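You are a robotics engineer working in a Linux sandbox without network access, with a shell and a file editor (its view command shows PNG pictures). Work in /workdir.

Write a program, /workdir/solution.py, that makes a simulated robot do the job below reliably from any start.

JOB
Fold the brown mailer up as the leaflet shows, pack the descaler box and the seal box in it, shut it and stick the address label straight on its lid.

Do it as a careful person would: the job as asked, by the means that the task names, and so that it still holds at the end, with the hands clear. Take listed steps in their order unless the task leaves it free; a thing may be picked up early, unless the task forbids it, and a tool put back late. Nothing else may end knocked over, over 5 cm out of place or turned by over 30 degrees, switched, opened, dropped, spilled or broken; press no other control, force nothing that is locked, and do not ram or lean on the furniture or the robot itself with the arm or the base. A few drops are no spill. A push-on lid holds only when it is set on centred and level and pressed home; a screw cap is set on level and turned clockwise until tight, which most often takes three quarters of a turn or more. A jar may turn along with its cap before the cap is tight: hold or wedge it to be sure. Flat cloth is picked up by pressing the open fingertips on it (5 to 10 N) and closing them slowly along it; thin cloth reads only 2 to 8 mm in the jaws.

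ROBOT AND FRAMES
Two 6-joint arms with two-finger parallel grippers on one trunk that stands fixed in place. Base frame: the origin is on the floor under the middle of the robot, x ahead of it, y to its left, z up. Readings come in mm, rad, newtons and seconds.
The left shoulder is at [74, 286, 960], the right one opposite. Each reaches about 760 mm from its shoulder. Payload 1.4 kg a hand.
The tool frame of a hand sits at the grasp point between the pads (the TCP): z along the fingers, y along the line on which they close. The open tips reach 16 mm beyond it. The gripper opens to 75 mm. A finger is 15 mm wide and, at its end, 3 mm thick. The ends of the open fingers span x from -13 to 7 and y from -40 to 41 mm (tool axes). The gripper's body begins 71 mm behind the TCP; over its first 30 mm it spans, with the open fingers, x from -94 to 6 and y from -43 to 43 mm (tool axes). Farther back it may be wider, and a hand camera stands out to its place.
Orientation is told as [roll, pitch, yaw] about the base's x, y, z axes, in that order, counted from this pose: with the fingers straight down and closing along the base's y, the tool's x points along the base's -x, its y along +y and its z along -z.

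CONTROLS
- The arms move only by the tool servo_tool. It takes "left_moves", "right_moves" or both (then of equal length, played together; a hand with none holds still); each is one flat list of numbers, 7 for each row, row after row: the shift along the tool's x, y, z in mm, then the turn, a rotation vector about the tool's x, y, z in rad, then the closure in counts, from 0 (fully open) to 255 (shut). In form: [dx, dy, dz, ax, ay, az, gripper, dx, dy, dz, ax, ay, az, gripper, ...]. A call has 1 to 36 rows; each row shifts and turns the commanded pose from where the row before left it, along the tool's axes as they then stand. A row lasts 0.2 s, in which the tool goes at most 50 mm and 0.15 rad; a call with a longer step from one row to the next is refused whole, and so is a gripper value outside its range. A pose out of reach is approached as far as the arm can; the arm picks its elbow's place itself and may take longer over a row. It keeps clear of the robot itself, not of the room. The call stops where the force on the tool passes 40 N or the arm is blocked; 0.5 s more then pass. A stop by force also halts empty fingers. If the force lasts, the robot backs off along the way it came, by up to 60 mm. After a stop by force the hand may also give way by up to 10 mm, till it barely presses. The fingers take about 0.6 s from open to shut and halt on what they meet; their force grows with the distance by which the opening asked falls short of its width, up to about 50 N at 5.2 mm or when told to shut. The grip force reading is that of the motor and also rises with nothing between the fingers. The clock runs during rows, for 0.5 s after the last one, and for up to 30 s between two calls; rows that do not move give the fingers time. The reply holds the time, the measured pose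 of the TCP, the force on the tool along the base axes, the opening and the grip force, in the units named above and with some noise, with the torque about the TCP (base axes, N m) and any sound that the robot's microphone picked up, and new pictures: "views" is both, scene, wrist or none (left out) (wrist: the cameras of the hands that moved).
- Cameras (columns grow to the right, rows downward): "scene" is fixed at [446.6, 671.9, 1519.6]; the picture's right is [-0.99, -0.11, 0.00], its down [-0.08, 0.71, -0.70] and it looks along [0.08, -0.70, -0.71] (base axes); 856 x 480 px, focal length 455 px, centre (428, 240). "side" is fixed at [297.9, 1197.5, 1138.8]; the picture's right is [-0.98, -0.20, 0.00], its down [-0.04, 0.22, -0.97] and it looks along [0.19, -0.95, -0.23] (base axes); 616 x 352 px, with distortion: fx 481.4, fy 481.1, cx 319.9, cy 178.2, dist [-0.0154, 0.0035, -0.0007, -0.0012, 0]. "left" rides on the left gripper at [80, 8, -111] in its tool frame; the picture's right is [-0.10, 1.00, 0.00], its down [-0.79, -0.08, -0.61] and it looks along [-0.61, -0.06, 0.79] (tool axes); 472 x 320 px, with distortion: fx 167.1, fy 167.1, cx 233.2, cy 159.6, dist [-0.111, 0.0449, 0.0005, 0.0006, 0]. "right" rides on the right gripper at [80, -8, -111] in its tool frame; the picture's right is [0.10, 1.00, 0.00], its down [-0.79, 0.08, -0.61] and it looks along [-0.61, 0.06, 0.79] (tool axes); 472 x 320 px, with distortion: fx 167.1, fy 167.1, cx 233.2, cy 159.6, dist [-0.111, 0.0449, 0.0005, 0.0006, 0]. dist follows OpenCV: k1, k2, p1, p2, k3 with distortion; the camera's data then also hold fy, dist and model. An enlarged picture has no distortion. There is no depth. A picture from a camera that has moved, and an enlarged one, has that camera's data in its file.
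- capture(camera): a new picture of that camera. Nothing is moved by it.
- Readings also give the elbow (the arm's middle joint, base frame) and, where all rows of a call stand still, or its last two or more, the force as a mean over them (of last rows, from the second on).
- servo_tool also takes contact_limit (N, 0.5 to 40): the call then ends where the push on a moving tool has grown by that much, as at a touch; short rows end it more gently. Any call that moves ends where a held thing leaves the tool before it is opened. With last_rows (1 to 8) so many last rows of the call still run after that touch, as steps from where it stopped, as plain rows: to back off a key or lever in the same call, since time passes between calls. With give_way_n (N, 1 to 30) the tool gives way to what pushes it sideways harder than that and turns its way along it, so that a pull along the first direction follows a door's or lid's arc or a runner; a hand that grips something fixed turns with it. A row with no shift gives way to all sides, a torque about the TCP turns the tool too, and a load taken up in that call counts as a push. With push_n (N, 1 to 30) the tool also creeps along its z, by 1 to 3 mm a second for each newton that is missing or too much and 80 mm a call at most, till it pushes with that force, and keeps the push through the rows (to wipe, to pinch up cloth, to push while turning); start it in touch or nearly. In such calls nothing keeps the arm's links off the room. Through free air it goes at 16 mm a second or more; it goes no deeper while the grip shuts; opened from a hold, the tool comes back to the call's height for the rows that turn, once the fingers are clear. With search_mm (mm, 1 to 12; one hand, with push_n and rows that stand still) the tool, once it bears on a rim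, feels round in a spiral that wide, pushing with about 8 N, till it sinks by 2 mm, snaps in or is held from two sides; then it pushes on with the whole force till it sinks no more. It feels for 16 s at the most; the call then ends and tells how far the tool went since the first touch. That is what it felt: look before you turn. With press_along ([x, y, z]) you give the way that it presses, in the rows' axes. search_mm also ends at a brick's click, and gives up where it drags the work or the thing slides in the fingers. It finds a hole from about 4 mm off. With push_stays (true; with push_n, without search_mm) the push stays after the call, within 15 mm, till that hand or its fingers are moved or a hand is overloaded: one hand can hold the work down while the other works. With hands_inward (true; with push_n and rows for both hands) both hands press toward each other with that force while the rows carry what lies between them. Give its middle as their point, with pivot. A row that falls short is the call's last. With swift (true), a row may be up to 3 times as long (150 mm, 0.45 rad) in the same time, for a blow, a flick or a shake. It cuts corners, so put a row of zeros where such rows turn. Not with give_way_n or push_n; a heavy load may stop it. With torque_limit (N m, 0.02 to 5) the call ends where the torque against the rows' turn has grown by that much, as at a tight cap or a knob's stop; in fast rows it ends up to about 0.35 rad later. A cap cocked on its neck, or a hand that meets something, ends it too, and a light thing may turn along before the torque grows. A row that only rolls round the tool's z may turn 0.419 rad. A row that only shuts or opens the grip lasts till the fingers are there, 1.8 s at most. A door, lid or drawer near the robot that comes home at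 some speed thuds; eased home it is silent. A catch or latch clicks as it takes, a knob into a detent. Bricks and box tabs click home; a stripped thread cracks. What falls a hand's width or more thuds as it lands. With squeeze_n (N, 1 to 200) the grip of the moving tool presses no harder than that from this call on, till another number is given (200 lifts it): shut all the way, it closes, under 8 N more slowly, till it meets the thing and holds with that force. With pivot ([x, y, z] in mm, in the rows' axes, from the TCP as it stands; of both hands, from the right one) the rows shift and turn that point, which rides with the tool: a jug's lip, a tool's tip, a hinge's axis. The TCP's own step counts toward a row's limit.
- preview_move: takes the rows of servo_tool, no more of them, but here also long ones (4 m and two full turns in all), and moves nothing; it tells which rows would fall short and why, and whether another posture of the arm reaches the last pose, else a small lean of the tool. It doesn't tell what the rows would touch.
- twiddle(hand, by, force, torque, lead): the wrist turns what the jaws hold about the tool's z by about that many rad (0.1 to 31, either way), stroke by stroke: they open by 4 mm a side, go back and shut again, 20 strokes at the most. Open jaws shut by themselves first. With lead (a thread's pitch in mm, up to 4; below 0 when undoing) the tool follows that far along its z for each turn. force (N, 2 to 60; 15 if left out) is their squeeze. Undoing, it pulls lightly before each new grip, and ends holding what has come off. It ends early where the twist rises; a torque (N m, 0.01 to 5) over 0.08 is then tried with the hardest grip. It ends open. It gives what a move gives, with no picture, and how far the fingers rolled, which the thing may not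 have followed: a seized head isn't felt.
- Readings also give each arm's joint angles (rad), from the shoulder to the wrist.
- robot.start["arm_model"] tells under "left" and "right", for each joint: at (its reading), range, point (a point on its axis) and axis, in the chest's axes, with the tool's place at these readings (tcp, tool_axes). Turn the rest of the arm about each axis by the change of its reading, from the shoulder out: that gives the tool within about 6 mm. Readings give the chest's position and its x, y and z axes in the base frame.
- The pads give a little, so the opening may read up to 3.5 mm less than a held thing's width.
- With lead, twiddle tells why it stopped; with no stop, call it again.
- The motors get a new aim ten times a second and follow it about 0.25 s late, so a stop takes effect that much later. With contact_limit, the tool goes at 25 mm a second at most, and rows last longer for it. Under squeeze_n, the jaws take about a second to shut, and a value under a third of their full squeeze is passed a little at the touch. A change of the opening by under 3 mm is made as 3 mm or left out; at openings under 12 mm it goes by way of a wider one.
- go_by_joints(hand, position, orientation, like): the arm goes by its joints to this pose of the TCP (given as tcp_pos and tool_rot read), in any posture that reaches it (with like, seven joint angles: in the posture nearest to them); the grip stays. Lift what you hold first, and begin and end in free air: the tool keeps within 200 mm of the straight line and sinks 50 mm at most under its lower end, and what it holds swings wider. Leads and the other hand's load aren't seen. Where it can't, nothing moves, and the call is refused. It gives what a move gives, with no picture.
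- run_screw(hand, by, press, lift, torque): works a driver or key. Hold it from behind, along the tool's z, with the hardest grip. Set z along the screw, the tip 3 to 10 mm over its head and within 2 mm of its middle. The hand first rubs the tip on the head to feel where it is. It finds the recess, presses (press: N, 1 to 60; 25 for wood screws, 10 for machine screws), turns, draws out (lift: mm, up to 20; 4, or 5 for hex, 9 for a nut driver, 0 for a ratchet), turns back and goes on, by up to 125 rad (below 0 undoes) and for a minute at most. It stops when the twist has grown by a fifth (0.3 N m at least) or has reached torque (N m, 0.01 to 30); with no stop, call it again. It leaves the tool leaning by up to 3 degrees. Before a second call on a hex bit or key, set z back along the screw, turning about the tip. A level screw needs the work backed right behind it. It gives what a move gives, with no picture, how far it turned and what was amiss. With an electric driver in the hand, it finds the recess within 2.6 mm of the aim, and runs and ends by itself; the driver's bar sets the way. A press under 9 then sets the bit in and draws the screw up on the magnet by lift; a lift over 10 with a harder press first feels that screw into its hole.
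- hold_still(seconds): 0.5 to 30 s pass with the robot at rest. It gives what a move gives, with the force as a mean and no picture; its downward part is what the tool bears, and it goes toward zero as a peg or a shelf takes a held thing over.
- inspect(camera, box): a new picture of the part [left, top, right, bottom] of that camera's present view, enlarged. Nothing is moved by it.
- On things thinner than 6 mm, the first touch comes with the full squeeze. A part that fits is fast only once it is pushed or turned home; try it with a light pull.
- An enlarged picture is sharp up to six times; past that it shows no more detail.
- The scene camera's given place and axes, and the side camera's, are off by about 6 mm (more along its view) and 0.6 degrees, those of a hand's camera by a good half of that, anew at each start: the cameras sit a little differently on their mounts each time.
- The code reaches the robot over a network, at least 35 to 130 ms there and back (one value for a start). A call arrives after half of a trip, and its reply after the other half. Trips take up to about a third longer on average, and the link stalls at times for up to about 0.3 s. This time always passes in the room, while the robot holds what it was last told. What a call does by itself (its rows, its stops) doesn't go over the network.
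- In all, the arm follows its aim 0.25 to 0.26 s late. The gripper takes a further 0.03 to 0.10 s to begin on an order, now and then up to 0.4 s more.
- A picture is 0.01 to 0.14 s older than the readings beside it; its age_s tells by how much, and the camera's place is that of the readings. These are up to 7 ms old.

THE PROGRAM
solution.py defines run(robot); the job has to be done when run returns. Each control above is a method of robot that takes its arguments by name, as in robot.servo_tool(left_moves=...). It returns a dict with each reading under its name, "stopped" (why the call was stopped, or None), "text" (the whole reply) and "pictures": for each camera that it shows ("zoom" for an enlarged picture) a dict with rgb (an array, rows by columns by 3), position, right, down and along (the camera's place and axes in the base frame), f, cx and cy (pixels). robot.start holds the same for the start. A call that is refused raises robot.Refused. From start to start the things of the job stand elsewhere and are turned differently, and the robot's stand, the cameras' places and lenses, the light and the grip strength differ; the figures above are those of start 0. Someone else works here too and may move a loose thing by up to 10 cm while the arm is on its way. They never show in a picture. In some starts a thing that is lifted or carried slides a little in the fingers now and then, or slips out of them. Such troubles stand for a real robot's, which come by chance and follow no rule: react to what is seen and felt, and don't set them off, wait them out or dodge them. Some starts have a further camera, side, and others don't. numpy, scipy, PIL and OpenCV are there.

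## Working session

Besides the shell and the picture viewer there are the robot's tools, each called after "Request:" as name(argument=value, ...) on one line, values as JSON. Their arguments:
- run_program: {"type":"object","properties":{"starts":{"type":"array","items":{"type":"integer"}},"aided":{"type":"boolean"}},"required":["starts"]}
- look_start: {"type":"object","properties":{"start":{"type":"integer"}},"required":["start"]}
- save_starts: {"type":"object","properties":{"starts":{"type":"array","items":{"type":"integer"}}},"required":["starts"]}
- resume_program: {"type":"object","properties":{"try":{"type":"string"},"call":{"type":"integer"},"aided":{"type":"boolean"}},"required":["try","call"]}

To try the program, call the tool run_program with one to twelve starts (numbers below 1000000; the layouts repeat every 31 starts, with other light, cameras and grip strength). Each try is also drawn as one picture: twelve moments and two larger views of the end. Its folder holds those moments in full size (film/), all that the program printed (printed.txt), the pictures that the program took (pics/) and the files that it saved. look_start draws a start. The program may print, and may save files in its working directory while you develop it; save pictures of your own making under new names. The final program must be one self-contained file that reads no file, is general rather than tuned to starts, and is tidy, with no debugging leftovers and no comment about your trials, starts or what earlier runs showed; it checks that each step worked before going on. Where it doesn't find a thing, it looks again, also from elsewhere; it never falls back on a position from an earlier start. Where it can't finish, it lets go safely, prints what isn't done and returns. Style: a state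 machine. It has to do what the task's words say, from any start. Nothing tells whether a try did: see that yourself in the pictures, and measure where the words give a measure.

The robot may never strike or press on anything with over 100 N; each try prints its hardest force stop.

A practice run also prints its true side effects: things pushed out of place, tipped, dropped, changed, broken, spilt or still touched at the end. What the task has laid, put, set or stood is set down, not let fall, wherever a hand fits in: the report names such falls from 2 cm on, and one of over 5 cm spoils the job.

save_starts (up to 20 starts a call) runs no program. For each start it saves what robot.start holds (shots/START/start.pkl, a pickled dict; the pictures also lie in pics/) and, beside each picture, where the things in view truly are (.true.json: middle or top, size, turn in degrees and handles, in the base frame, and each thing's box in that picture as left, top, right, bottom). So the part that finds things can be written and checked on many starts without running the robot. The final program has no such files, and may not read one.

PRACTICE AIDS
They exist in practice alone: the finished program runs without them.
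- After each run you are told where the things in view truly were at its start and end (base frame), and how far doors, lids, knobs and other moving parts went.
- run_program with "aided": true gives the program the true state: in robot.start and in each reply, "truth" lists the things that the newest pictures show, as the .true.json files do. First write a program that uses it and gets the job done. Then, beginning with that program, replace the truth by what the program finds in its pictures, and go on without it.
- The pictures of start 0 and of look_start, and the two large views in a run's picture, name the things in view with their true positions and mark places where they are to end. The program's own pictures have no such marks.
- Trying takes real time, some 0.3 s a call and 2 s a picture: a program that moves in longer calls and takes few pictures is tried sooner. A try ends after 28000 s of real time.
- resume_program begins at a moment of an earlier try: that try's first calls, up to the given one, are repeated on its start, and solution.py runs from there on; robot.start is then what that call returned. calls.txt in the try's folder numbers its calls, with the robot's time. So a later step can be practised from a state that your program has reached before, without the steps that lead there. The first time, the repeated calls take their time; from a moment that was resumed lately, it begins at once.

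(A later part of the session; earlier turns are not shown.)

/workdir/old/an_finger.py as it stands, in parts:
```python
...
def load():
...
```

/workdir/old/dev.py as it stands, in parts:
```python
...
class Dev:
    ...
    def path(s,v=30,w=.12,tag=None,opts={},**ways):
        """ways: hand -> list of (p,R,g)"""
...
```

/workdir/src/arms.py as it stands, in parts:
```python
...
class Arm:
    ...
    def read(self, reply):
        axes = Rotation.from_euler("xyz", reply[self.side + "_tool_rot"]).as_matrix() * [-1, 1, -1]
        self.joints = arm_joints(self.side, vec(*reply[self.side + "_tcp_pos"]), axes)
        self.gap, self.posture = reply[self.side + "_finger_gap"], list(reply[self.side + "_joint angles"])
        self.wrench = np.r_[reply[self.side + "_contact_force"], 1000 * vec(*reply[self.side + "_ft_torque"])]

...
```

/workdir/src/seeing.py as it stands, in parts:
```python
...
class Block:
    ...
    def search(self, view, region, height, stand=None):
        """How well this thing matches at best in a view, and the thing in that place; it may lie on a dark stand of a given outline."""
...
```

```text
truly, at the start (base frame, mm): brown mailer middle [404.0, 169.0, 741.0], turned -79.0 degrees; descaler box middle [674.0, -91.0, 762.0], turned 107.0 degrees; brown mailer inside top [408.0, 170.0, 743.0], turned -79.0 degrees; seal box middle [593.0, -115.0, 761.0], turned 107.0 degrees; address label middle [499.0, -144.0, 827.0], turned 107.0 degrees; brown mailer front wall middle [313.0, 152.0, 741.0], turned to 0.0 degrees (shut 90.0, open 0.0); brown mailer left front ear middle [292.0, 272.0, 741.0], turned to -0.0 degrees (shut 90.0, open 0.0); brown mailer left outer wall middle [380.0, 297.0, 741.0], turned to 0.0 degrees (shut 90.0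, open 0.0); brown mailer left wall top middle [374.0, 331.0, 741.0], turned to 0.0 degrees (shut 90.0, open 0.0); brown mailer back wall middle [496.0, 186.0, 741.0], turned to -0.0 degrees (shut 90.0, open 0.0); brown mailer left inner wall middle [368.0, 365.0, 741.0], turned to 0.0 degrees (shut 90.0, open 0.0); brown mailer left back ear middle [472.0, 306.0, 741.0], turned to 0.0 degrees (shut 90.0, open 0.0); brown mailer right front ear middle [337.0, 32.0, 741.0], turned to -0.0 degrees (shut 90.0, open 0.0); brown mailer right outer wall middle [428.0, 41.0, 741.0], turned to 0.0 degrees (shut 90.0, open 0.0); brown mailer right wall top middle [435.0, 7.0, 741.0], turned to 0.0 degrees (shut 90.0, open 0.0); brown mailer right back ear middle [517.0, 65.0, 741.0], turned to 0.0 degrees (shut 90.0, open 0.0)
truly, at the end (base frame, mm): brown mailer middle [362.0, 191.0, 741.0], turned -86.0 degrees; descaler box middle [369.0, 226.0, 753.0], turned 3.0 degrees; brown mailer inside top [366.0, 191.0, 743.0], turned -86.0 degrees; seal box middle [380.0, 159.0, 752.0], turned 3.0 degrees; address label middle [360.0, 182.0, 804.0], turned 94.0 degrees; brown mailer left front ear middle [321.0, 284.0, 772.0], turned to 89.5 degrees (shut 90.0, open 0.0)
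truly, parts that move: brown mailer front wall turns from 90 (shut) to 0 (open) degrees: 0 at the start, 0 to 136.8 on the way, 89.3 at the end; brown mailer left front ear turns from 90 (shut) to 0 (open) degrees: -0 at the start, -3.6 to 150.6 on the way, 89.5 at the end; brown mailer left outer wall turns from 90 (shut) to 0 (open) degrees: 0 at the start, 0 to 90.4 on the way, 89.6 at the end; brown mailer left wall top turns from 90 (shut) to 0 (open) degrees: 0 at the start, 0 to 99.4 on the way, 81.7 at the end; brown mailer back wall turns from 90 (shut) to 0 (open) degrees: -0 at the start, -0 to 162.4 on the way, 91.1 at the end; brown mailer left inner wall turns from 90 (shut) to 0 (open) degrees: 0 at the start, 0 to 108.9 on the way, 97.5 at the end; brown mailer left back ear turns from 90 (shut) to 0 (open) degrees: 0 at the start, -77.2 to 154.2 on the way, 89.6 at the end; brown mailer right front ear turns from 90 (shut) to 0 (open) degrees: -0 at the start, -3.6 to 149.7 on the way, 89.6 at the end
reached
checking

start 99: the program ran to its end; ended at 1443 s after 868 calls; force stops 0; side effects: none; picture: runs/119_start99/film.png
truly, at the start (base frame, mm): brown mailer middle [439.0, 63.0, 741.0], turned -96.0 degrees; descaler box middle [457.0, -231.0, 762.0], turned -167.0 degrees; brown mailer inside top [443.0, 63.0, 743.0], turned -96.0 degrees; seal box middle [476.0, -314.0, 761.0], turned -167.0 degrees; address label middle [497.0, -409.0, 827.0], turned -167.0 degrees; brown mailer right front ear middle [336.0, -50.0, 741.0], turned to -0.0 degrees (shut 90.0, open 0.0); brown mailer front wall middle [347.0, 72.0, 741.0], turned to 0.0 degrees (shut 90.0, open 0.0); brown mailer right outer wall middle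 [427.0, -66.0, 741.0], turned to 0.0 degrees (shut 90.0, open 0.0); brown mailer right wall top middle [423.0, -101.0, 741.0], turned to 0.0 degrees (shut 90.0, open 0.0); brown mailer right inner wall middle [420.0, -135.0, 741.0], turned to 0.0 degrees (shut 90.0, open 0.0); brown mailer left front ear middle [360.0, 194.0, 741.0], turned to -0.0 degrees (shut 90.0, open 0.0); brown mailer right back ear middle [519.0, -68.0, 741.0], turned to 0.0 degrees (shut 90.0, open 0.0); brown mailer left outer wall middle [452.0, 192.0, 741.0], turned to 0.0 degrees (shut 90.0, open 0.0); brown mailer back wall middle [532.0, 54.0, 741.0], turned to -0.0 degrees (shut 90.0, open 0.0); label feeder middle [505.0, -446.0, 789.0], turned -167.0 degrees; brown mailer left wall top middle [455.0, 227.0, 741.0], turned to 0.0 degrees (shut 90.0, open 0.0)
truly, at the end (base frame, mm): brown mailer middle [366.0, 198.0, 741.0], turned -86.0 degrees; descaler box middle [374.0, 229.0, 753.0], turned -175.0 degrees; brown mailer inside top [370.0, 198.0, 743.0], turned -86.0 degrees; seal box middle [389.0, 170.0, 752.0], turned -174.0 degrees; address label middle [372.0, 186.0, 804.0], turned -86.0 degrees; label feeder middle [505.0, -446.0, 789.0], turned -167.0 degrees; service pack board middle [482.0, -343.0, 746.0], turned -167.0 degrees
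truly, parts that move: brown mailer right front ear turns from 90 (shut) to 0 (open) degrees: -0 at the start, -4.5 to 155.1 on the way, 89.6 at the end; brown mailer front wall turns from 90 (shut) to 0 (open) degrees: 0 at the start, 0 to 137.3 on the way, 89.3 at the end; brown mailer right outer wall turns from 90 (shut) to 0 (open) degrees: 0 at the start, 0 to 90.4 on the way, 89.7 at the end; brown mailer right wall top turns from 90 (shut) to 0 (open) degrees: 0 at the start, 0 to 81.9 on the way, 79 at the end; brown mailer right inner wall turns from 90 (shut) to 0 (open) degrees: 0 at the start, 0 to 111.7 on the way, 100.3 at the end; brown mailer left front ear turns from 90 (shut) to 0 (open) degrees: -0 at the start, -4.5 to 148.1 on the way, 89.5 at the end; brown mailer right back ear turns from 90 (shut) to 0 (open) degrees: 0 at the start, -78.8 to 149 on the way, 89.6 at the end; brown mailer left outer wall turns from 90 (shut) to 0 (open) degrees: 0 at the start, 0 to 90.4 on the way, 89.6 at the end
reached
checking

start 100: the program ran to its end; ended at 497 s after 273 calls; force stops 0; side effects: sp box is still touched; picture: runs/119_start100/film.png
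truly, at the start (base frame, mm): brown mailer middle [385.0, 95.0, 741.0], turned -109.0 degrees; descaler box middle [628.0, -238.0, 762.0], turned 120.0 degrees; brown mailer inside top [388.0, 94.0, 743.0], turned -109.0 degrees; seal box middle [554.0, -280.0, 761.0], turned 120.0 degrees; address label middle [469.0, -329.0, 827.0], turned 120.0 degrees; brown mailer right front ear middle [258.0, 9.0, 741.0], turned to -0.0 degrees (shut 90.0, open 0.0); brown mailer right outer wall middle [343.0, -28.0, 741.0], turned to 0.0 degrees (shut 90.0, open 0.0); brown mailer right wall top middle [332.0, -61.0, 741.0], turned to 0.0 degrees (shut 90.0, open 0.0); brown mailer front wall middle [297.0, 125.0, 741.0], turned to 0.0 degrees (shut 90.0, open 0.0); brown mailer right inner wall middle [321.0, -93.0, 741.0], turned to 0.0 degrees (shut 90.0, open 0.0); label feeder middle [436.0, -348.0, 789.0], turned 120.0 degrees; brown mailer right back ear middle [432.0, -50.0, 741.0], turned to 0.0 degrees (shut 90.0, open 0.0); brown mailer back wall middle [473.0, 66.0, 741.0], turned to -0.0 degrees (shut 90.0, open 0.0); brown mailer left front ear middle [337.0, 241.0, 741.0], turned to -0.0 degrees (shut 90.0, open 0.0); brown mailer left outer wall middle [426.0, 219.0, 741.0], turned to 0.0 degrees (shut 90.0, open 0.0); service pack board middle [528.0, -295.0, 746.0], turned 120.0 degrees
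truly, at the end (base frame, mm): brown mailer middle [394.0, 245.0, 741.0], turned 2.0 degrees; descaler box middle [628.0, -238.0, 762.0], turned 120.0 degrees; brown mailer inside top [394.0, 249.0, 743.0], turned 2.0 degrees; seal box middle [554.0, -280.0, 761.0], turned 120.0 degrees; address label middle [469.0, -329.0, 827.0], turned 120.0 degrees; brown mailer front wall middle [398.0, 152.0, 742.0], turned to 0.0 degrees (shut 90.0, open 0.0); brown mailer lid middle [392.0, 302.0, 864.0], turned to -10.5 degrees (shut 90.0, open 0.0); brown mailer back wall middle [392.0, 302.0, 773.0], turned to 97.2 degrees (shut 90.0, open 0.0); brown mailer right lid wing middle [502.0, 306.0, 865.0], turned to 0.0 degrees (shut 90.0, open 0.0); brown mailer right outer wall middle [524.0, 250.0, 742.0], turned to 0.4 degrees (shut 90.0, open 0.0); brown mailer right back ear middle [505.0, 326.0, 774.0], turned to -44.7 degrees (shut 90.0, open 0.0); brown mailer right front ear middle [520.0, 158.0, 742.0], turned to 1.0 degrees (shut 90.0, open 0.0); brown mailer left front ear middle [275.0, 148.0, 742.0], turned to 1.0 degrees (shut 90.0, open 0.0); brown mailer right wall top middle [559.0, 251.0, 742.0], turned to -0.0 degrees (shut 90.0, open 0.0); brown mailer left outer wall middle [264.0, 240.0, 742.0], turned to 0.1 degrees (shut 90.0, open 0.0); brown mailer tuck flap middle [391.0, 314.0, 950.0], turned to -14.1 degrees (shut 90.0, open 0.0)
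truly, parts that move: brown mailer right front ear turns from 90 (shut) to 0 (open) degrees: -0 at the start, -0 to 2.6 on the way, 1 at the end; brown mailer right outer wall turns from 90 (shut) to 0 (open) degrees: 0 at the start, 0 to 2.8 on the way, 0.4 at the end; brown mailer right wall top turns from 90 (shut) to 0 (open) degrees: 0 at the start, 0 to 0 on the way, -0 at the end; brown mailer front wall turns from 90 (shut) to 0 (open) degrees: 0 at the start, 0 to 0 on the way, 0 at the end; brown mailer right inner wall turns from 90 (shut) to 0 (open) degrees: 0 at the start, 0 to 0 on the way, 0 at the end; brown mailer right back ear turns from 90 (shut) to 0 (open) degrees: 0 at the start, -78.8 to 0 on the way, -44.7 at the end; brown mailer back wall turns from 90 (shut) to 0 (open) degrees: -0 at the start, -0 to 162.8 on the way, 97.2 at the end; brown mailer left front ear turns from 90 (shut) to 0 (open) degrees: -0 at the start, -0 to 3 on the way, 1 at the end
reached
raising_front
#217 raising_front: the left hand closed on nothing
#231 raising_front: the left hand cannot reach [442. 181. 913.]
#272 raising_front: a move was cut short: row 2 (row 2: the arm would meet the other arm; short by 13.0 mm and

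start 101: the program ran to its end; ended at 1468 s after 922 calls; force stops 0; side effects: none; picture: runs/119_start101/film.png
truly, at the start (base frame, mm): brown mailer middle [446.0, 314.0, 741.0], turned -100.0 degrees; descaler box middle [635.0, -55.0, 762.0], turned 163.0 degrees; brown mailer inside top [450.0, 313.0, 743.0], turned -100.0 degrees; seal box middle [611.0, -137.0, 761.0], turned 163.0 degrees; address label middle [583.0, -231.0, 827.0], turned 163.0 degrees; brown mailer right front ear middle [334.0, 210.0, 741.0], turned to -0.0 degrees (shut 90.0, open 0.0); brown mailer right outer wall middle [423.0, 186.0, 741.0], turned to 0.0 degrees (shut 90.0, open 0.0); brown mailer right wall top middle [417.0, 152.0, 741.0], turned to 0.0 degrees (shut 90.0, open 0.0); brown mailer right inner wall middle [411.0, 118.0, 741.0], turned to 0.0 degrees (shut 90.0, open 0.0); brown mailer front wall middle [355.0, 330.0, 741.0], turned to 0.0 degrees (shut 90.0, open 0.0); brown mailer right back ear middle [514.0, 177.0, 741.0], turned to 0.0 degrees (shut 90.0, open 0.0); brown mailer back wall middle [538.0, 297.0, 741.0], turned to -0.0 degrees (shut 90.0, open 0.0); brown mailer left front ear middle [378.0, 451.0, 741.0], turned to -0.0 degrees (shut 90.0, open 0.0); brown mailer right lid wing middle [609.0, 172.0, 741.0], turned to 0.0 degrees (shut 90.0, open 0.0); brown mailer left outer wall middle [469.0, 442.0, 741.0], turned to 0.0 degrees (shut 90.0, open 0.0); label feeder middle [572.0, -267.0, 789.0], turned 163.0 degrees
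truly, at the end (base frame, mm): brown mailer middle [369.0, 201.0, 741.0], turned -87.0 degrees; descaler box middle [376.0, 232.0, 753.0], turned -176.0 degrees; brown mailer inside top [373.0, 201.0, 743.0], turned -87.0 degrees; seal box middle [392.0, 169.0, 752.0], turned -175.0 degrees; address label middle [373.0, 186.0, 804.0], turned -87.0 degrees
truly, parts that move: brown mailer right front ear turns from 90 (shut) to 0 (open) degrees: -0 at the start, -2.2 to 153.6 on the way, 89.5 at the end; brown mailer right outer wall turns from 90 (shut) to 0 (open) degrees: 0 at the start, 0 to 90.4 on the way, 89.6 at the end; brown mailer right wall top turns from 90 (shut) to 0 (open) degrees: 0 at the start, 0 to 99.4 on the way, 83 at the end; brown mailer right inner wall turns from 90 (shut) to 0 (open) degrees: 0 at the start, 0 to 110.4 on the way, 96.3 at the end; brown mailer front wall turns from 90 (shut) to 0 (open) degrees: 0 at the start, 0 to 135.7 on the way, 89.2 at the end; brown mailer right back ear turns from 90 (shut) to 0 (open) degrees: 0 at the start, -78.8 to 147 on the way, 89.6 at the end; brown mailer back wall turns from 90 (shut) to 0 (open) degrees: -0 at the start, -0 to 163.1 on the way, 91.1 at the end; brown mailer left front ear turns from 90 (shut) to 0 (open) degrees: -0 at the start, -2.2 to 152.1 on the way, 89.5 at the end
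reached
checking

start 102: the program ran to its end; ended at 1478 s after 891 calls; force stops 0; side effects: none; picture: runs/119_start102/film.png
truly, at the start (base frame, mm): brown mailer middle [477.0, 305.0, 741.0], turned -79.0 degrees; descaler box middle [486.0, -86.0, 762.0], turned -118.0 degrees; brown mailer inside top [481.0, 306.0, 743.0], turned -79.0 degrees; seal box middle [561.0, -125.0, 761.0], turned -118.0 degrees; address label middle [648.0, -171.0, 827.0], turned -118.0 degrees; brown mailer front wall middle [386.0, 288.0, 741.0], turned to 0.0 degrees (shut 90.0, open 0.0); brown mailer right front ear middle [410.0, 168.0, 741.0], turned to -0.0 degrees (shut 90.0, open 0.0); brown mailer right outer wall middle [501.0, 178.0, 741.0], turned to 0.0 degrees (shut 90.0, open 0.0); brown mailer left front ear middle [364.0, 408.0, 741.0], turned to -0.0 degrees (shut 90.0, open 0.0); brown mailer right wall top middle [508.0, 143.0, 741.0], turned to 0.0 degrees (shut 90.0, open 0.0); brown mailer right inner wall middle [514.0, 110.0, 741.0], turned to 0.0 degrees (shut 90.0, open 0.0); brown mailer left outer wall middle [452.0, 433.0, 741.0], turned to 0.0 degrees (shut 90.0, open 0.0); brown mailer back wall middle [568.0, 323.0, 741.0], turned to -0.0 degrees (shut 90.0, open 0.0); brown mailer right back ear middle [590.0, 202.0, 741.0], turned to 0.0 degrees (shut 90.0, open 0.0); brown mailer left wall top middle [446.0, 467.0, 741.0], turned to 0.0 degrees (shut 90.0, open 0.0); brown mailer left inner wall middle [439.0, 501.0, 741.0], turned to 0.0 degrees (shut 90.0, open 0.0)
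truly, at the end (base frame, mm): brown mailer middle [341.0, 195.0, 741.0], turned -86.0 degrees; descaler box middle [353.0, 228.0, 753.0], turned -174.0 degrees; brown mailer inside top [345.0, 195.0, 743.0], turned -86.0 degrees; seal box middle [366.0, 163.0, 752.0], turned -176.0 degrees; address label middle [349.0, 183.0, 804.0], turned -86.0 degrees; brown mailer left wall top middle [334.0, 290.0, 805.0], turned to 81.3 degrees (shut 90.0, open 0.0); brown mailer left front ear middle [300.0, 287.0, 772.0], turned to 89.5 degrees (shut 90.0, open 0.0); brown mailer left outer wall middle [334.0, 293.0, 773.0], turned to 89.6 degrees (shut 90.0, open 0.0); brown mailer left inner wall middle [334.0, 286.0, 775.0], turned to 97.9 degrees (shut 90.0, open 0.0); brown mailer left lid wing middle [335.0, 281.0, 779.0], turned to 91.9 degrees (shut 90.0, open 0.0); brown mailer left back ear middle [367.0, 292.0, 771.0], turned to 89.6 degrees (shut 90.0, open 0.0); brown mailer lid middle [342.0, 195.0, 802.0], turned to 91.2 degrees (shut 90.0, open 0.0); brown mailer front wall middle [280.0, 190.0, 773.0], turned to 89.3 degrees (shut 90.0, open 0.0); brown mailer tuck flap middle [283.0, 190.0, 772.0], turned to 88.4 degrees (shut 90.0, open 0.0); brown mailer back wall middle [402.0, 200.0, 773.0], turned to 91.0 degrees (shut 90.0, open 0.0)
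truly, parts that move: brown mailer front wall turns from 90 (shut) to 0 (open) degrees: 0 at the start, 0 to 136.4 on the way, 89.3 at the end; brown mailer right front ear turns from 90 (shut) to 0 (open) degrees: -0 at the start, -3.2 to 147.9 on the way, 89.5 at the end; brown mailer right outer wall turns from 90 (shut) to 0 (open) degrees: 0 at the start, 0 to 90.4 on the way, 89.6 at the end; brown mailer left front ear turns from 90 (shut) to 0 (open) degrees: -0 at the start, -3.2 to 149.2 on the way, 89.5 at the end; brown mailer right wall top turns from 90 (shut) to 0 (open) degrees: 0 at the start, 0 to 99.2 on the way, 82.8 at the end; brown mailer right inner wall turns from 90 (shut) to 0 (open) degrees: 0 at the start, -4.5 to 110.6 on the way, 96.5 at the end; brown mailer left outer wall turns from 90 (shut) to 0 (open) degrees: 0 at the start, -0.2 to 90.4 on the way, 89.6 at the end; brown mailer back wall turns from 90 (shut) to 0 (open) degrees: -0 at the start, -0 to 163 on the way, 91 at the end
reached
checking

start 104: the program ran to its end; ended at 1439 s after 885 calls; force stops 0; side effects: none; picture: runs/119_start104/film.png
truly, at the start (base frame, mm): brown mailer middle [422.0, 200.0, 741.0], turned -93.0 degrees; descaler box middle [342.0, -287.0, 762.0], turned -59.0 degrees; brown mailer inside top [426.0, 199.0, 743.0], turned -93.0 degrees; seal box middle [416.0, -243.0, 761.0], turned -59.0 degrees; address label middle [500.0, -193.0, 827.0], turned -59.0 degrees; brown mailer front wall middle [329.0, 205.0, 741.0], turned to 0.0 degrees (shut 90.0, open 0.0); brown mailer right front ear middle [324.0, 83.0, 741.0], turned to -0.0 degrees (shut 90.0, open 0.0); brown mailer right outer wall middle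 [415.0, 70.0, 741.0], turned to 0.0 degrees (shut 90.0, open 0.0); brown mailer right wall top middle [413.0, 35.0, 741.0], turned to 0.0 degrees (shut 90.0, open 0.0); brown mailer left front ear middle [337.0, 327.0, 741.0], turned to -0.0 degrees (shut 90.0, open 0.0); brown mailer right inner wall middle [411.0, 1.0, 741.0], turned to 0.0 degrees (shut 90.0, open 0.0); brown mailer back wall middle [515.0, 194.0, 741.0], turned to -0.0 degrees (shut 90.0, open 0.0); brown mailer right back ear middle [507.0, 72.0, 741.0], turned to 0.0 degrees (shut 90.0, open 0.0); brown mailer left outer wall middle [429.0, 329.0, 741.0], turned to 0.0 degrees (shut 90.0, open 0.0); brown mailer left wall top middle [431.0, 364.0, 741.0], turned to 0.0 degrees (shut 90.0, open 0.0); brown mailer left back ear middle [520.0, 317.0, 741.0], turned to 0.0 degrees (shut 90.0, open 0.0)
truly, at the end (base frame, mm): brown mailer middle [378.0, 194.0, 741.0], turned -85.0 degrees; descaler box middle [385.0, 223.0, 753.0], turned 5.0 degrees; brown mailer inside top [382.0, 195.0, 743.0], turned -85.0 degrees; seal box middle [401.0, 162.0, 752.0], turned 3.0 degrees; address label middle [378.0, 183.0, 804.0], turned -86.0 degrees; service pack board middle [441.0, -228.0, 746.0], turned -59.0 degrees
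truly, parts that move: brown mailer front wall turns from 90 (shut) to 0 (open) degrees: 0 at the start, 0 to 136.5 on the way, 89.2 at the end; brown mailer right front ear turns from 90 (shut) to 0 (open) degrees: -0 at the start, -3.4 to 152.2 on the way, 89.5 at the end; brown mailer right outer wall turns from 90 (shut) to 0 (open) degrees: 0 at the start, -0.1 to 90.4 on the way, 89.6 at the end; brown mailer right wall top turns from 90 (shut) to 0 (open) degrees: 0 at the start, 0 to 99.1 on the way, 85.3 at the end; brown mailer left front ear turns from 90 (shut) to 0 (open) degrees: -0 at the start, -3.4 to 150.2 on the way, 89.5 at the end; brown mailer right inner wall turns from 90 (shut) to 0 (open) degrees: 0 at the start, 0 to 106 on the way, 94.1 at the end; brown mailer back wall turns from 90 (shut) to 0 (open) degrees: -0 at the start, -0 to 162.3 on the way, 91.2 at the end; brown mailer right back ear turns from 90 (shut) to 0 (open) degrees: 0 at the start, -76.4 to 151.9 on the way, 89.6 at the end
reached
checking
```

```bash
cd /workdir; for r in 97 100; do echo == $r; grep -E '^#(1[4-9][0-9]|2[0-3][0-9]) ' runs/119_start$r/log.txt | awk -v r=$r '{n=substr($1,2)+0; if ((r==97&&n>=140&&n<=202)||(r==100&&n>=185&&n<=232)) print}' | cut -c1-200 | sed -E 's/ (l|r)(f)e[=?]-?[0-9]+//g'; done
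```

```text
== 97
#160 on edge |l e-0,-0,1 F0,-4,-4 o33 | 400,241,741 y8 
#161 scooped |l e3,-23,-19 F-0,0,-0 o1 | 400,236,741 y8 LID=3
#165   seen q0.90 [402.8 239.6] 8.1 flap=-1 lid=5 back=-0 | 400,236,741 y8 LID=3
#169 push 20 |l e-1,-9,7 F-0,-0,2 o10 | 405,220,741 y6 B=29 LID=19 TF=1
#170 push 45 |l e-1,-4,-1 F-1,-1,2 o13 | 405,220,741 y6 B=35 LID=18 TF=1
#171 push 75 |l e0,8,-9 F-0,-5,1 o20 | 405,220,741 y6 B=47 LID=12 TF=1
#172 push 100 |l e1,5,-8 F0,-5,1 o19 | 405,220,741 y6 B=74 LID=11 TF=1
#173 push 120 |l e3,5,-6 F-0,-7,-2 o19 | 405,220,741 y6 B=100 LID=3 TF?1
#174 push 133 |l e2,9,-7 F-0,-9,-4 o24 | 405,220,741 y6 B=114 LID=-15 TF?1
#175 push 141 |l e2,8,-4 F-1,-10,-6 o29 | 405,220,741 y6 B=124 LID=-28 TF=-3
#178 unpinned |l e2,9,-14 F-0,-2,-4 o10 | 398,157,741 y-2 B=64 LID=-7
#180 press 0.55 [-3. 32.  1.] |l e0,5,-16 F-0,-2,-8 o17 | 395,125,741 y-2 B=64 LID=-7
#184   seen q0.49 [398.8 172.1] -2.7 back=160 lid=-27 flap=-54 | 393,116,742 y-3 B=56 LID=-6
#184 MARK raising_back t346 | 393,116,742 y-3 B=56 LID=-6
#184 MARK raising_front t346 | 393,116,742 y-3 B=56 LID=-6
#187 TROUBLE the left hand closed on nothing ['96, in raising_front', '139, in wedge_front_wall']
#187 trouble |l e0,3,1 F0,-1,-1 o2 |r e-1,-0,0 F0,-0,-0 o1 | 366,38,742 y6 B=99 LID=-2
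#193   seen q0.45 [367.5  81.5] 5.8  | 366,38,742 y5 B?89 F?1 LID?-2
#198   seen q0.65 [369.8  40.4] 5.6 front=1 back=53 lid=-3 | 366,38,742 y5 B=55 F?1 LID=-6
#200   seen q0.65 [369.8  40.3] 5.6 front=1 back=54 lid=-3 | 366,38,742 y5 B=55 F?1 LID=-6
#201 MARK raising_front t382 | 366,38,742 y5 B?55 F?1 LID?-6
#201 TROUBLE the left hand cannot reach [349. 336. 866.] ['96, in raising_front', '136, in wedge_front_wall', '123, in swing', '277, in move', '300, in play']
#201 trouble |l e-0,2,-3 F-0,-0,2 o3 |r e-1,0,0 F0,-0,-0 o1 | 366,38,742 y5 B?55 F?1 LID?-6
== 100
#185 push 75 |l e0,3,-1 F0,-4,2 o19 | 395,244,741 y10 B=69 LID=29 TF=1
#186 push 100 |l e-1,3,-2 F-0,-6,-0 o17 | 395,244,741 y10 B=95 LID=17 TF?1
#187 push 120 |l e3,-0,-2 F-1,-6,-2 o14 | 395,244,741 y10 B=119 LID=-16
#188 push 133 |l e3,2,-4 F-1,-6,-4 o16 | 395,244,741 y10 B=133 LID=-34 TF=-1
#189 push 141 |l e3,5,-0 F-1,-8,-8 o22 | 395,244,741 y10 B=137 lbe=-4 LID=-39 rbe=-4 TF=-2
#192 unpinned |l e-1,-2,-1 F0,-1,-8 o21 | 395,244,741 y10 B=139 lbe=-7 LID=-6 rbe=-7 TF=-1
#194 press 0.55 [ 2. 17. 36.] |l e-1,-2,-1 F0,-3,-16 o30 | 395,244,741 y10 B=144 lbe=-15 LID=-6 rbe=-15 TF=-1
#195 press 0.8 [ 1. 14. 34.] |l e-1,-2,-2 F0,-5,-23 o43 | 395,244,741 y10 B=147 lbe=-23 LID=-5 rbe=-23 TF=-1
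#196 press 0.95 [ 1. 13. 32.] |l e-0,-1,-2 F0,-5,-23 o43 | 395,244,741 y10 B=149 lbe=-30 LID=-5 rbe=-30 TF=-1
#197 press 1 [ 1. 12. 31.] |l e0,-1,-1 F0,-5,-24 o44 | 395,244,741 y10 B=151 lbe=-38 LID=-5 rbe=-38 TF=-1
#198 press 1 [ 1. 10. 28.] |l e-0,-2,-3 F0,-5,-23 o42 | 395,244,741 y10 B=154 lbe=-50 LID=-5 rbe=-50 TF=-1
#199 press 1 [ 1.  8. 23.] |l e0,-2,-5 F0,-5,-21 o40 | 395,244,741 y10 B=160 lbe=-70 LID=-5 rbe=-70 TF=-1
#200 press 1 [ 1.  8. 22.] |l e-0,-0,-1 F0,-6,-24 o44 | 395,244,741 y10 B=162 lbe=-77 LID=-5 rbe=-77 TF=-1
#201 press 1 [ 1.  8. 22.] |l e0,-0,-0 F0,-6,-25 o45 | 395,244,741 y10 B=162 lbe=-78 LID=-5 rbe=-78 TF=-1
#202 press 1 [ 1.  8. 21.] |l e-0,0,-0 F0,-6,-25 o45 | 395,244,741 y10 B=162 lbe=-78 LID=-5 rbe=-78 TF=-1
#203 press 1 [ 1.  8. 21.] |l e0,-0,0 F0,-6,-25 o45 | 395,244,741 y10 B=162 lbe=-78 LID=-5 rbe=-78 TF=-1
#204 press 1 [ 1.  8. 21.] |l e0,0,0 F0,-6,-25 o45 | 395,244,741 y10 B=162 lbe=-78 LID=-5 rbe=-78 TF=-1
#205 press 1 [ 1.  8. 21.] |l e0,-0,-0 F0,-6,-25 o45 | 395,244,741 y10 B=162 lbe=-78 LID=-5 rbe=-78 TF=-1
#206 press 1 [ 1.  8. 21.] |l e-0,0,0 F0,-6,-25 o45 | 395,244,741 y10 B=162 lbe=-78 LID=-5 rbe=-78 TF=-1
#207 press 1 [ 1.  8. 21.] |l e0,-0,-0 F0,-6,-25 o45 | 395,244,741 y10 B=162 lbe=-78 LID=-5 rbe=-78 TF=-1
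#208 press 1 [ 1.  8. 21.] |l e-0,0,0 F0,-6,-25 o45 | 395,244,741 y10 B=162 lbe=-78 LID=-5 rbe=-78 TF=-1
#209 press 1 [ 1.  8. 21.] |l e0,-0,-0 F0,-6,-25 o45 | 395,244,741 y10 B=162 lbe=-78 LID=-5 rbe=-78 TF=-1
#213   seen q0.68 [406.4 224. ] 9.1 back=102 lid=-9 flap=-66 | 395,234,741 y10 B=99 lbe=-45 LID=-4 rbe=-45 TF=-1
#213 MARK raising_back t389 | 395,234,741 y10 B=99 lbe=-45 LID=-4 rbe=-45 TF=-1
#213 MARK raising_front t389 | 395,234,741 y10 B=99 lbe=-45 LID=-4 rbe=-45 TF=-1
#217 TROUBLE the left hand closed on nothing ['96, in raising_front', '139, in wedge_front_wall']
#217 trouble |l e-0,-5,4 F-2,2,0 o2 |r e1,3,1 F-0,-0,-1 o3 | 395,234,741 y10 B=100 lbe=-45 LID=-3 rbe=-45 TF=-1
#223   seen q0.53 [406.5 224.9] 8.9  | 396,234,741 y10 B?100 lbe?-45 LID?-3 rbe?-45 TF?-1
#228   seen q0.67 [406.7 224.8] 9.0 front=36 back=99 lid=32 | 395,233,741 y10 B=101 lbe=-45 rbe?-45
#230   seen q0.65 [406.8 224.9] 9.0 front=35 back=99 lid=33 | 395,233,741 y10 B=101 lbe=-45 rbe?-45
#231 MARK raising_front t431 | 395,233,741 y10 B?101 lbe=-45 rbe?-45
#231 TROUBLE the left hand cannot reach [442. 181. 913.] ['100, in raising_front', '204, in overfold_front_wall', '165, in pin_floor', '166, in pin', '123, in swing', '277, in move', '300, in play']
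#231 trouble |l e-2,-2,0 F0,-0,0 o3 |r e1,3,1 F-0,-0,-0 o3 | 395,233,741 y10 B?101 lbe=-45 rbe?-45
```

```bash
cd /workdir && cat mont.py | head -20; python3 mont.py 119_start100 3 0.6 'ov_0213_*' 'ov_0230_*' ; grep -h -A1 'scooped |' runs/11[5789]_*/log.txt | grep -v '^--' | cut -c1-110 | paste - - | sed -E 's/\s+/ /g' | cut -c1-200
```

```text
import sys,glob,cv2,numpy as np,os
# usage: mont.py [run|-] cols scale pattern... ; makes pics/m.png
def last(): return sorted(glob.glob('/workdir/runs/*'))[-1]
run=last() if sys.argv[1]=='-' else sorted(glob.glob('/workdir/runs/%s*'%sys.argv[1]),key=len)[0]
cols=int(sys.argv[2]);sc=float(sys.argv[3]);fs=[]
for p in sys.argv[4:]: fs+=sorted(glob.glob(os.path.join(run,p)))
ims=[]
for f in fs:
    im=cv2.imread(f);im=cv2.resize(im,None,fx=sc,fy=sc,interpolation=cv2.INTER_AREA);cv2.putText(im,os.path.basename(f)[:-4],(3,14),0,.5,(0,255,255),1);ims.append(im)
H=max(i.shape[0] for i in ims);W=max(i.shape[1] for i in ims)
o=np.zeros((H*((len(ims)+cols-1)//cols),W*cols,3),np.uint8)
for k,im in enumerate(ims): o[k//cols*H:k//cols*H+im.shape[0],k%cols*W:k%cols*W+im.shape[1]]=im
cv2.imwrite('/workdir/pics/m.png',o);print(run,len(ims),o.shape)
/workdir/runs/119_start100 4 (768, 1698, 3)
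#143 scooped |l e1,-4,-5 F0,-3,-2 o16 | 399,234,741 y9 B=9 LID=44 TF=5 #147 seen q0.82 [401. 240.6] 9.1 flap=1 lid=11 back=1 | 399,234,741 y9 LID=11
#174 scooped |l e-0,-6,-4 F0,-3,-2 o16 | 385,247,741 y11 B=8 LID=46 TF=5 #178 seen q0.86 [395.6 241.4] 9.9 flap=-0 lid=13 back=-0 | 385,247,741 y11 LID=12
#138 scooped |l e0,-6,-4 F0,-1,-3 o14 | 403,247,741 y12 B=10 LID=43 TF=5 #142 seen q0.89 [405.3 239.5] 11.0 flap=2 lid=7 back=2 | 403,247,741 y12 LID=10
#146 scooped |l e0,-4,-5 F-0,-3,-2 o17 | 394,253,741 y10 B=9 LID=44 TF=5 #150 seen q0.83 [400.8 248.6] 9.2 flap=-2 lid=10 back=1 | 394,253,741 y10 LID=11
#151 scooped |l e2,-6,-3 F-0,-3,-1 o13 | 400,249,741 y10 B=11 LID=42 TF=5 #155 seen q0.92 [403.2 244.7] 9.2 flap=-1 lid=11 back=0 | 400,249,741 y10 LID=10
#168 scooped |l e1,-5,-6 F-1,-4,-1 o17 | 377,236,741 y9 B=8 LID=44 TF=5 #172 seen q0.85 [380.3 237.1] 8.5 flap=0 lid=6 back=4 | 377,236,741 y9 LID=11
#164 scooped |l e-2,-5,-5 F-0,-3,-2 o18 | 409,243,741 y9 B=9 LID=43 TF=5 #168 seen q0.84 [404.1 247.3] 10.3 flap=-0 lid=12 back=0 | 409,243,741 y9 LID=11
#164 scooped |l e-2,-3,-7 F-0,-5,-1 o18 | 394,248,741 y9 B=7 LID=45 TF=5 #168 seen q0.84 [397.1 253.8] 8.9 flap=1 lid=10 back=1 | 394,248,741 y9 LID=11
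#128 scooped |l e-1,-4,-4 F-0,-4,-1 o20 | 407,237,741 y9 B=10 LID=43 TF=5 #132 seen q0.83 [405.6 243.2] 9.0 flap=1 lid=8 back=2 | 407,237,741 y9 LID=11
#153 scooped |l e0,-2,-4 F-0,-3,-2 o18 | 415,237,741 y10 B=9 LID=43 TF=5 #157 seen q0.80 [401.2 239.4] 11.0 flap=2 lid=9 back=2 | 415,237,741 y10 LID=11
#131 scooped |l e1,-6,-6 F-0,-4,-2 o18 | 407,249,741 y7 B=7 LID=46 TF=5 #135 seen q0.88 [410. 246.8] 6.2 flap=2 lid=10 back=1 | 407,249,741 y7 LID=12
#153 scooped |l e-2,-3,-6 F-0,-3,-1 o16 | 396,242,741 y10 B=10 LID=41 TF=5 #157 seen q0.79 [393.1 243.8] 10.1 flap=-5 lid=10 back=1 | 396,242,741 y10 LID=10
#164 scooped |l e-3,-6,-4 F-0,-3,-2 o19 | 409,243,741 y9 B=10 LID=43 TF=5 #168 seen q0.85 [404.2 247.4] 10.2 flap=-0 lid=12 back=0 | 409,243,741 y9 LID=11
#171 scooped |l e1,-3,-4 F0,-3,-2 o17 | 394,245,741 y10 B=10 LID=43 TF=5 #175 seen q0.79 [405.3 238.9] 9.1 flap=3 lid=4 back=4 | 394,245,741 y10 LID=11
#151 scooped |l e-1,-9,-6 F0,-3,-3 o17 | 406,251,741 y9 B=5 LID=49 TF=5 #155 seen q0.95 [401.9 249.3] 9.2 flap=2 lid=16 back=-1 | 406,251,741 y9 LID=15
#148 scooped |l e-1,-5,-5 F0,-3,-2 o19 | 413,239,741 y11 B=7 LID=46 TF=5 #152 seen q0.91 [406.8 240. ] 10.6 flap=-1 lid=13 back=-1 | 413,239,741 y11 LID=12
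#155 scooped |l e0,-6,-3 F-0,-3,-2 o16 | 403,229,741 y8 B=9 LID=45 TF=5 #159 seen q0.84 [396.9 235.5] 8.1 flap=-3 lid=18 back=-3 | 403,229,741 y8 LID=11
#133 scooped |l e1,-5,-5 F-0,-3,-2 o18 | 401,246,741 y8 B=6 LID=47 TF=5 #137 seen q0.82 [402.9 243.9] 7.8 flap=2 lid=13 back=1 | 401,246,741 y8 LID=13
#171 scooped |l e2,-4,-3 F-0,-3,-2 o17 | 400,241,741 y9 B=10 LID=43 TF=5 #175 seen q0.83 [401.5 238.5] 8.4 flap=-2 lid=10 back=2 | 400,241,741 y9 LID=10
#156 scooped |l e-1,-6,-4 F0,-3,-2 o18 | 412,238,741 y8 B=9 LID=44 TF=5 #160 seen q0.85 [403.6 241.4] 8.5 flap=-0 lid=13 back=-0 | 412,238,741 y8 LID=11
#136 scooped |l e-1,-4,-6 F-0,-4,-2 o18 | 392,237,741 y6 B=7 LID=46 TF=5 #140 seen q0.85 [394.5 242.7] 6.6 flap=0 lid=14 back=-0 | 392,237,741 y6 LID=12
#126 scooped |l e1,-5,-5 F-0,-4,-1 o20 | 416,241,741 y10 B=9 LID=43 TF=5 #130 seen q0.75 [400.6 240.9] 10.2 flap=0 lid=7 back=2 | 416,241,741 y10 LID=11
#161 scooped |l e3,-23,-19 F-0,0,-0 o1 | 400,236,741 y8 LID=3 #165 seen q0.90 [402.8 239.6] 8.1 flap=-1 lid=5 back=-0 | 400,236,741 y8 LID=3
#162 scooped |l e-0,-4,-7 F-0,-4,-2 o19 | 402,240,741 y7 B=7 LID=45 TF=5 #166 seen q0.86 [401.2 243.7] 7.3 flap=-1 lid=14 back=-0 | 402,240,741 y7 LID=11
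#160 scooped |l e-1,-4,-5 F0,-3,-2 o17 | 373,228,741 y9 B=8 LID=44 TF=5 #164 seen q0.81 [378.1 228.5] 8.7 flap=4 lid=9 back=2 | 373,228,741 y9 LID=11
```

View /workdir/pics/m.png

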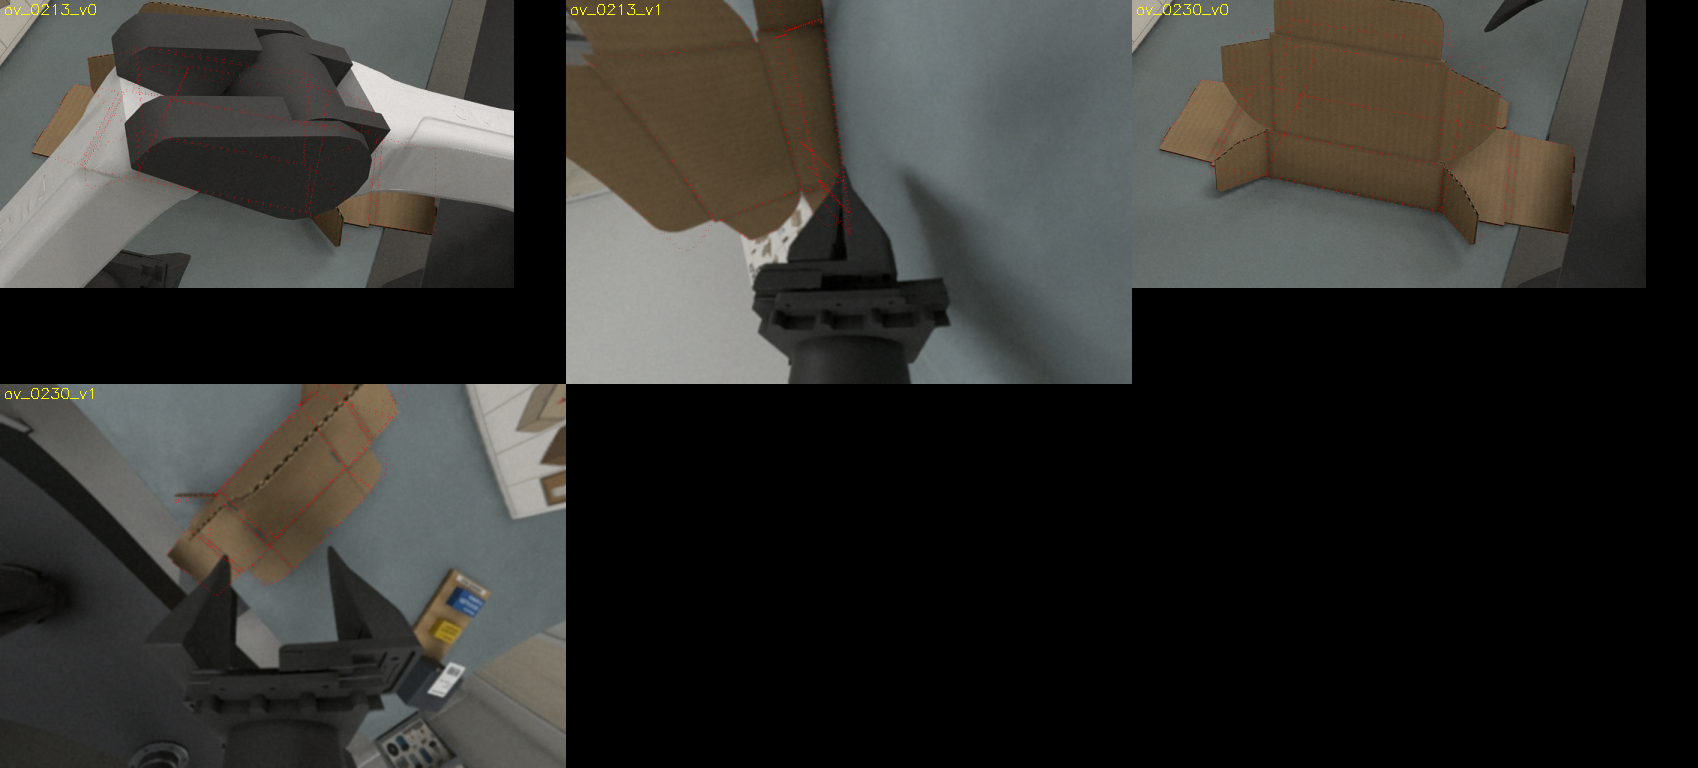

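```bash
cd /workdir && python3 - <<'EOF'
import pickle,sys,numpy as np,re,glob
sys.path.insert(0,'src')
np.set_printoptions(precision=1,suppress=True,linewidth=200)
for r in ['119_start97','119_start92','119_start93','119_start95','119_start100','119_start99']:
    t=open(f'runs/{r}/log.txt').read();n=int(re.search(r'#(\d+) on edge',t)[1])
    W=pickle.load(open(f'runs/{r}/wrench.pkl','rb'));L={x[0]:x for x in pickle.load(open(f'runs/{r}/log.pkl','rb'))}
    print(r,n)
    for k,h,aim,j,w in W:
        if h=='right' and k in (n-8,n-7,n-6,n-1,n,n+1,n+7,n+8,n+9): print('  ',k,w[:3],L[k][2][:50])
EOF
grep -E 'extra' runs/119_start97/log.txt | head
```

```text
119_start97 160
   152 [-0.7 -0.2  0.2] 400,241,742 y8 
   153 [ 0.  -1.7  0.2] 400,241,742 y8 
   154 [-1.2 -0.8 -0.3] 400,241,742 y8 
   159 [ 0.3 -0.2  9. ] 400,241,741 y8 
   160 [ 0.1 -0.5  7.5] 400,241,741 y8 
   161 [0.7 0.3 6.7] 400,236,741 y8 LID=3
   167 [-0.4 -2.9 10.6] 405,220,741 y6 B=20 LID=18 TF=1
   168 [-0.4 -2.2 10.7] 405,220,741 y6 B=23 LID=18 TF=1
   169 [-0.8 -4.1 10.9] 405,220,741 y6 B=29 LID=19 TF=1
119_start92 132
   124 [-0.2 -1.  -0.3] 400,245,741 y8 
   125 [-0.6 -0.5  0.4] 400,245,741 y8 
   126 [1.  2.8 1.6] 400,245,741 y8 
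   131 [-0.7 -2.1 12.7] 400,246,741 y8 
   132 [-0.1 -0.2 12.5] 400,246,741 y8 
   133 [ 0.8 -1.7 12.3] 401,246,741 y8 B=6 LID=47 TF=5
   139 [ 0.8 -1.9 11.5] 401,246,741 y8 B=4 LID=48 TF=1
   140 [-0.9 -2.  12.9] 401,245,741 y8 B=6 LID=51 TF=1
   141 [-2.1 -2.9 13.1] 401,245,741 y8 B=16 LID=40 TF=1
119_start93 170
   162 [0.2 0.5 3.5] 400,241,741 y9 
   163 [-1.5 -1.7 11.5] 400,241,741 y9 
   164 [ 0.6 -1.4 12.9] 400,241,741 y9 
   169 [ 0.8  0.2 11.7] 400,241,741 y9 
   170 [ 0.   0.2 10.5] 400,241,741 y9 
   171 [ 0.1  1.  10.3] 400,241,741 y9 B=10 LID=43 TF=5
   177 [ 0.6  0.7 10.9] 400,241,741 y9 B=8 LID=42 TF=1
   178 [-0.3 -0.3 11.1] 400,241,741 y9 B=9 LID=43 TF=1
   179 [ 0.3  0.3 11.1] 400,241,741 y9 B=11 LID=48 TF=1
119_start95 135
   127 [-0.5  0.3 -0.3] 392,236,741 y6 
   128 [-2.5 -4.1  1.2] 392,236,741 y6 
   129 [-2.1 -4.8  3.5] 392,237,741 y6 
   134 [ 0.4 -2.2 12.3] 392,237,741 y6 
   135 [ 0.  -2.2 11.6] 392,237,741 y6 
   136 [-1.7 -2.  11.6] 392,237,741 y6 B=7 LID=46 TF=5
   142 [ 0.6 -3.  12. ] 392,237,741 y6 B=5 LID=45 TF=1
   143 [-1.  -1.8 12.7] 392,237,741 y6 B=7 LID=46 TF=1
   144 [-0.4 -2.4 12.4] 392,237,741 y6 B=8 LID=50 TF=1
119_start100 170
   162 [ 1.7  1.1 -0.3] 394,246,742 y10 
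   163 [-0.1  0.6  1.8] 394,246,741 y10 
   164 [1.1 0.1 7.6] 394,247,741 y10 
   169 [ 0.5  0.4 10.8] 394,247,741 y10 
   170 [ 0.4  0.8 10.4] 394,247,741 y10 
   171 [ 0.6  1.  10.5] 394,245,741 y10 B=10 LID=43 TF=5
   177 [ 0.2 -0.4 11.4] 394,245,741 y10 B=5 LID=45 TF=1
   178 [ 0.2  0.1 11.6] 394,245,741 y10 B=7 LID=45 TF=1
   179 [-1.1  0.  11.5] 394,245,741 y10 B=7 LID=45 TF=1
119_start99 159
   151 [-1.6 -3.4 -0.5] 373,227,742 y9 
   152 [-1.2 -2.8  1.5] 373,227,742 y9 
   153 [-2.2 -3.3  1.7] 373,228,741 y9 
   158 [-0.4 -0.5 12.4] 373,228,741 y9 
   159 [-0.7 -0.9 11.4] 373,228,741 y9 
   160 [-0.8 -0.9 11.6] 373,228,741 y9 B=8 LID=44 TF=5
   166 [ 0.  -1.6 12.5] 373,228,741 y9 B=5 LID=45 TF=1
   167 [-0.8 -0.9 11.8] 373,228,741 y9 B=6 LID=46 TF=1
   168 [-0.3 -1.3 12.3] 373,228,741 y9 B=8 LID=51 TF=1
   #144 extra {'stopped in row 1 (right hand)': 'the arm was blocked (hand on something outside); the commanded pose is now the measured one'}
   #148 extra {'stopped in row 3 (right hand)': 'the arm was blocked (hand on something outside); the commanded pose is now the measured one'}
   #152 extra {'stopped in row 6 (right hand)': 'the arm was blocked (hand on something outside); the commanded pose is now the measured one'}
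```

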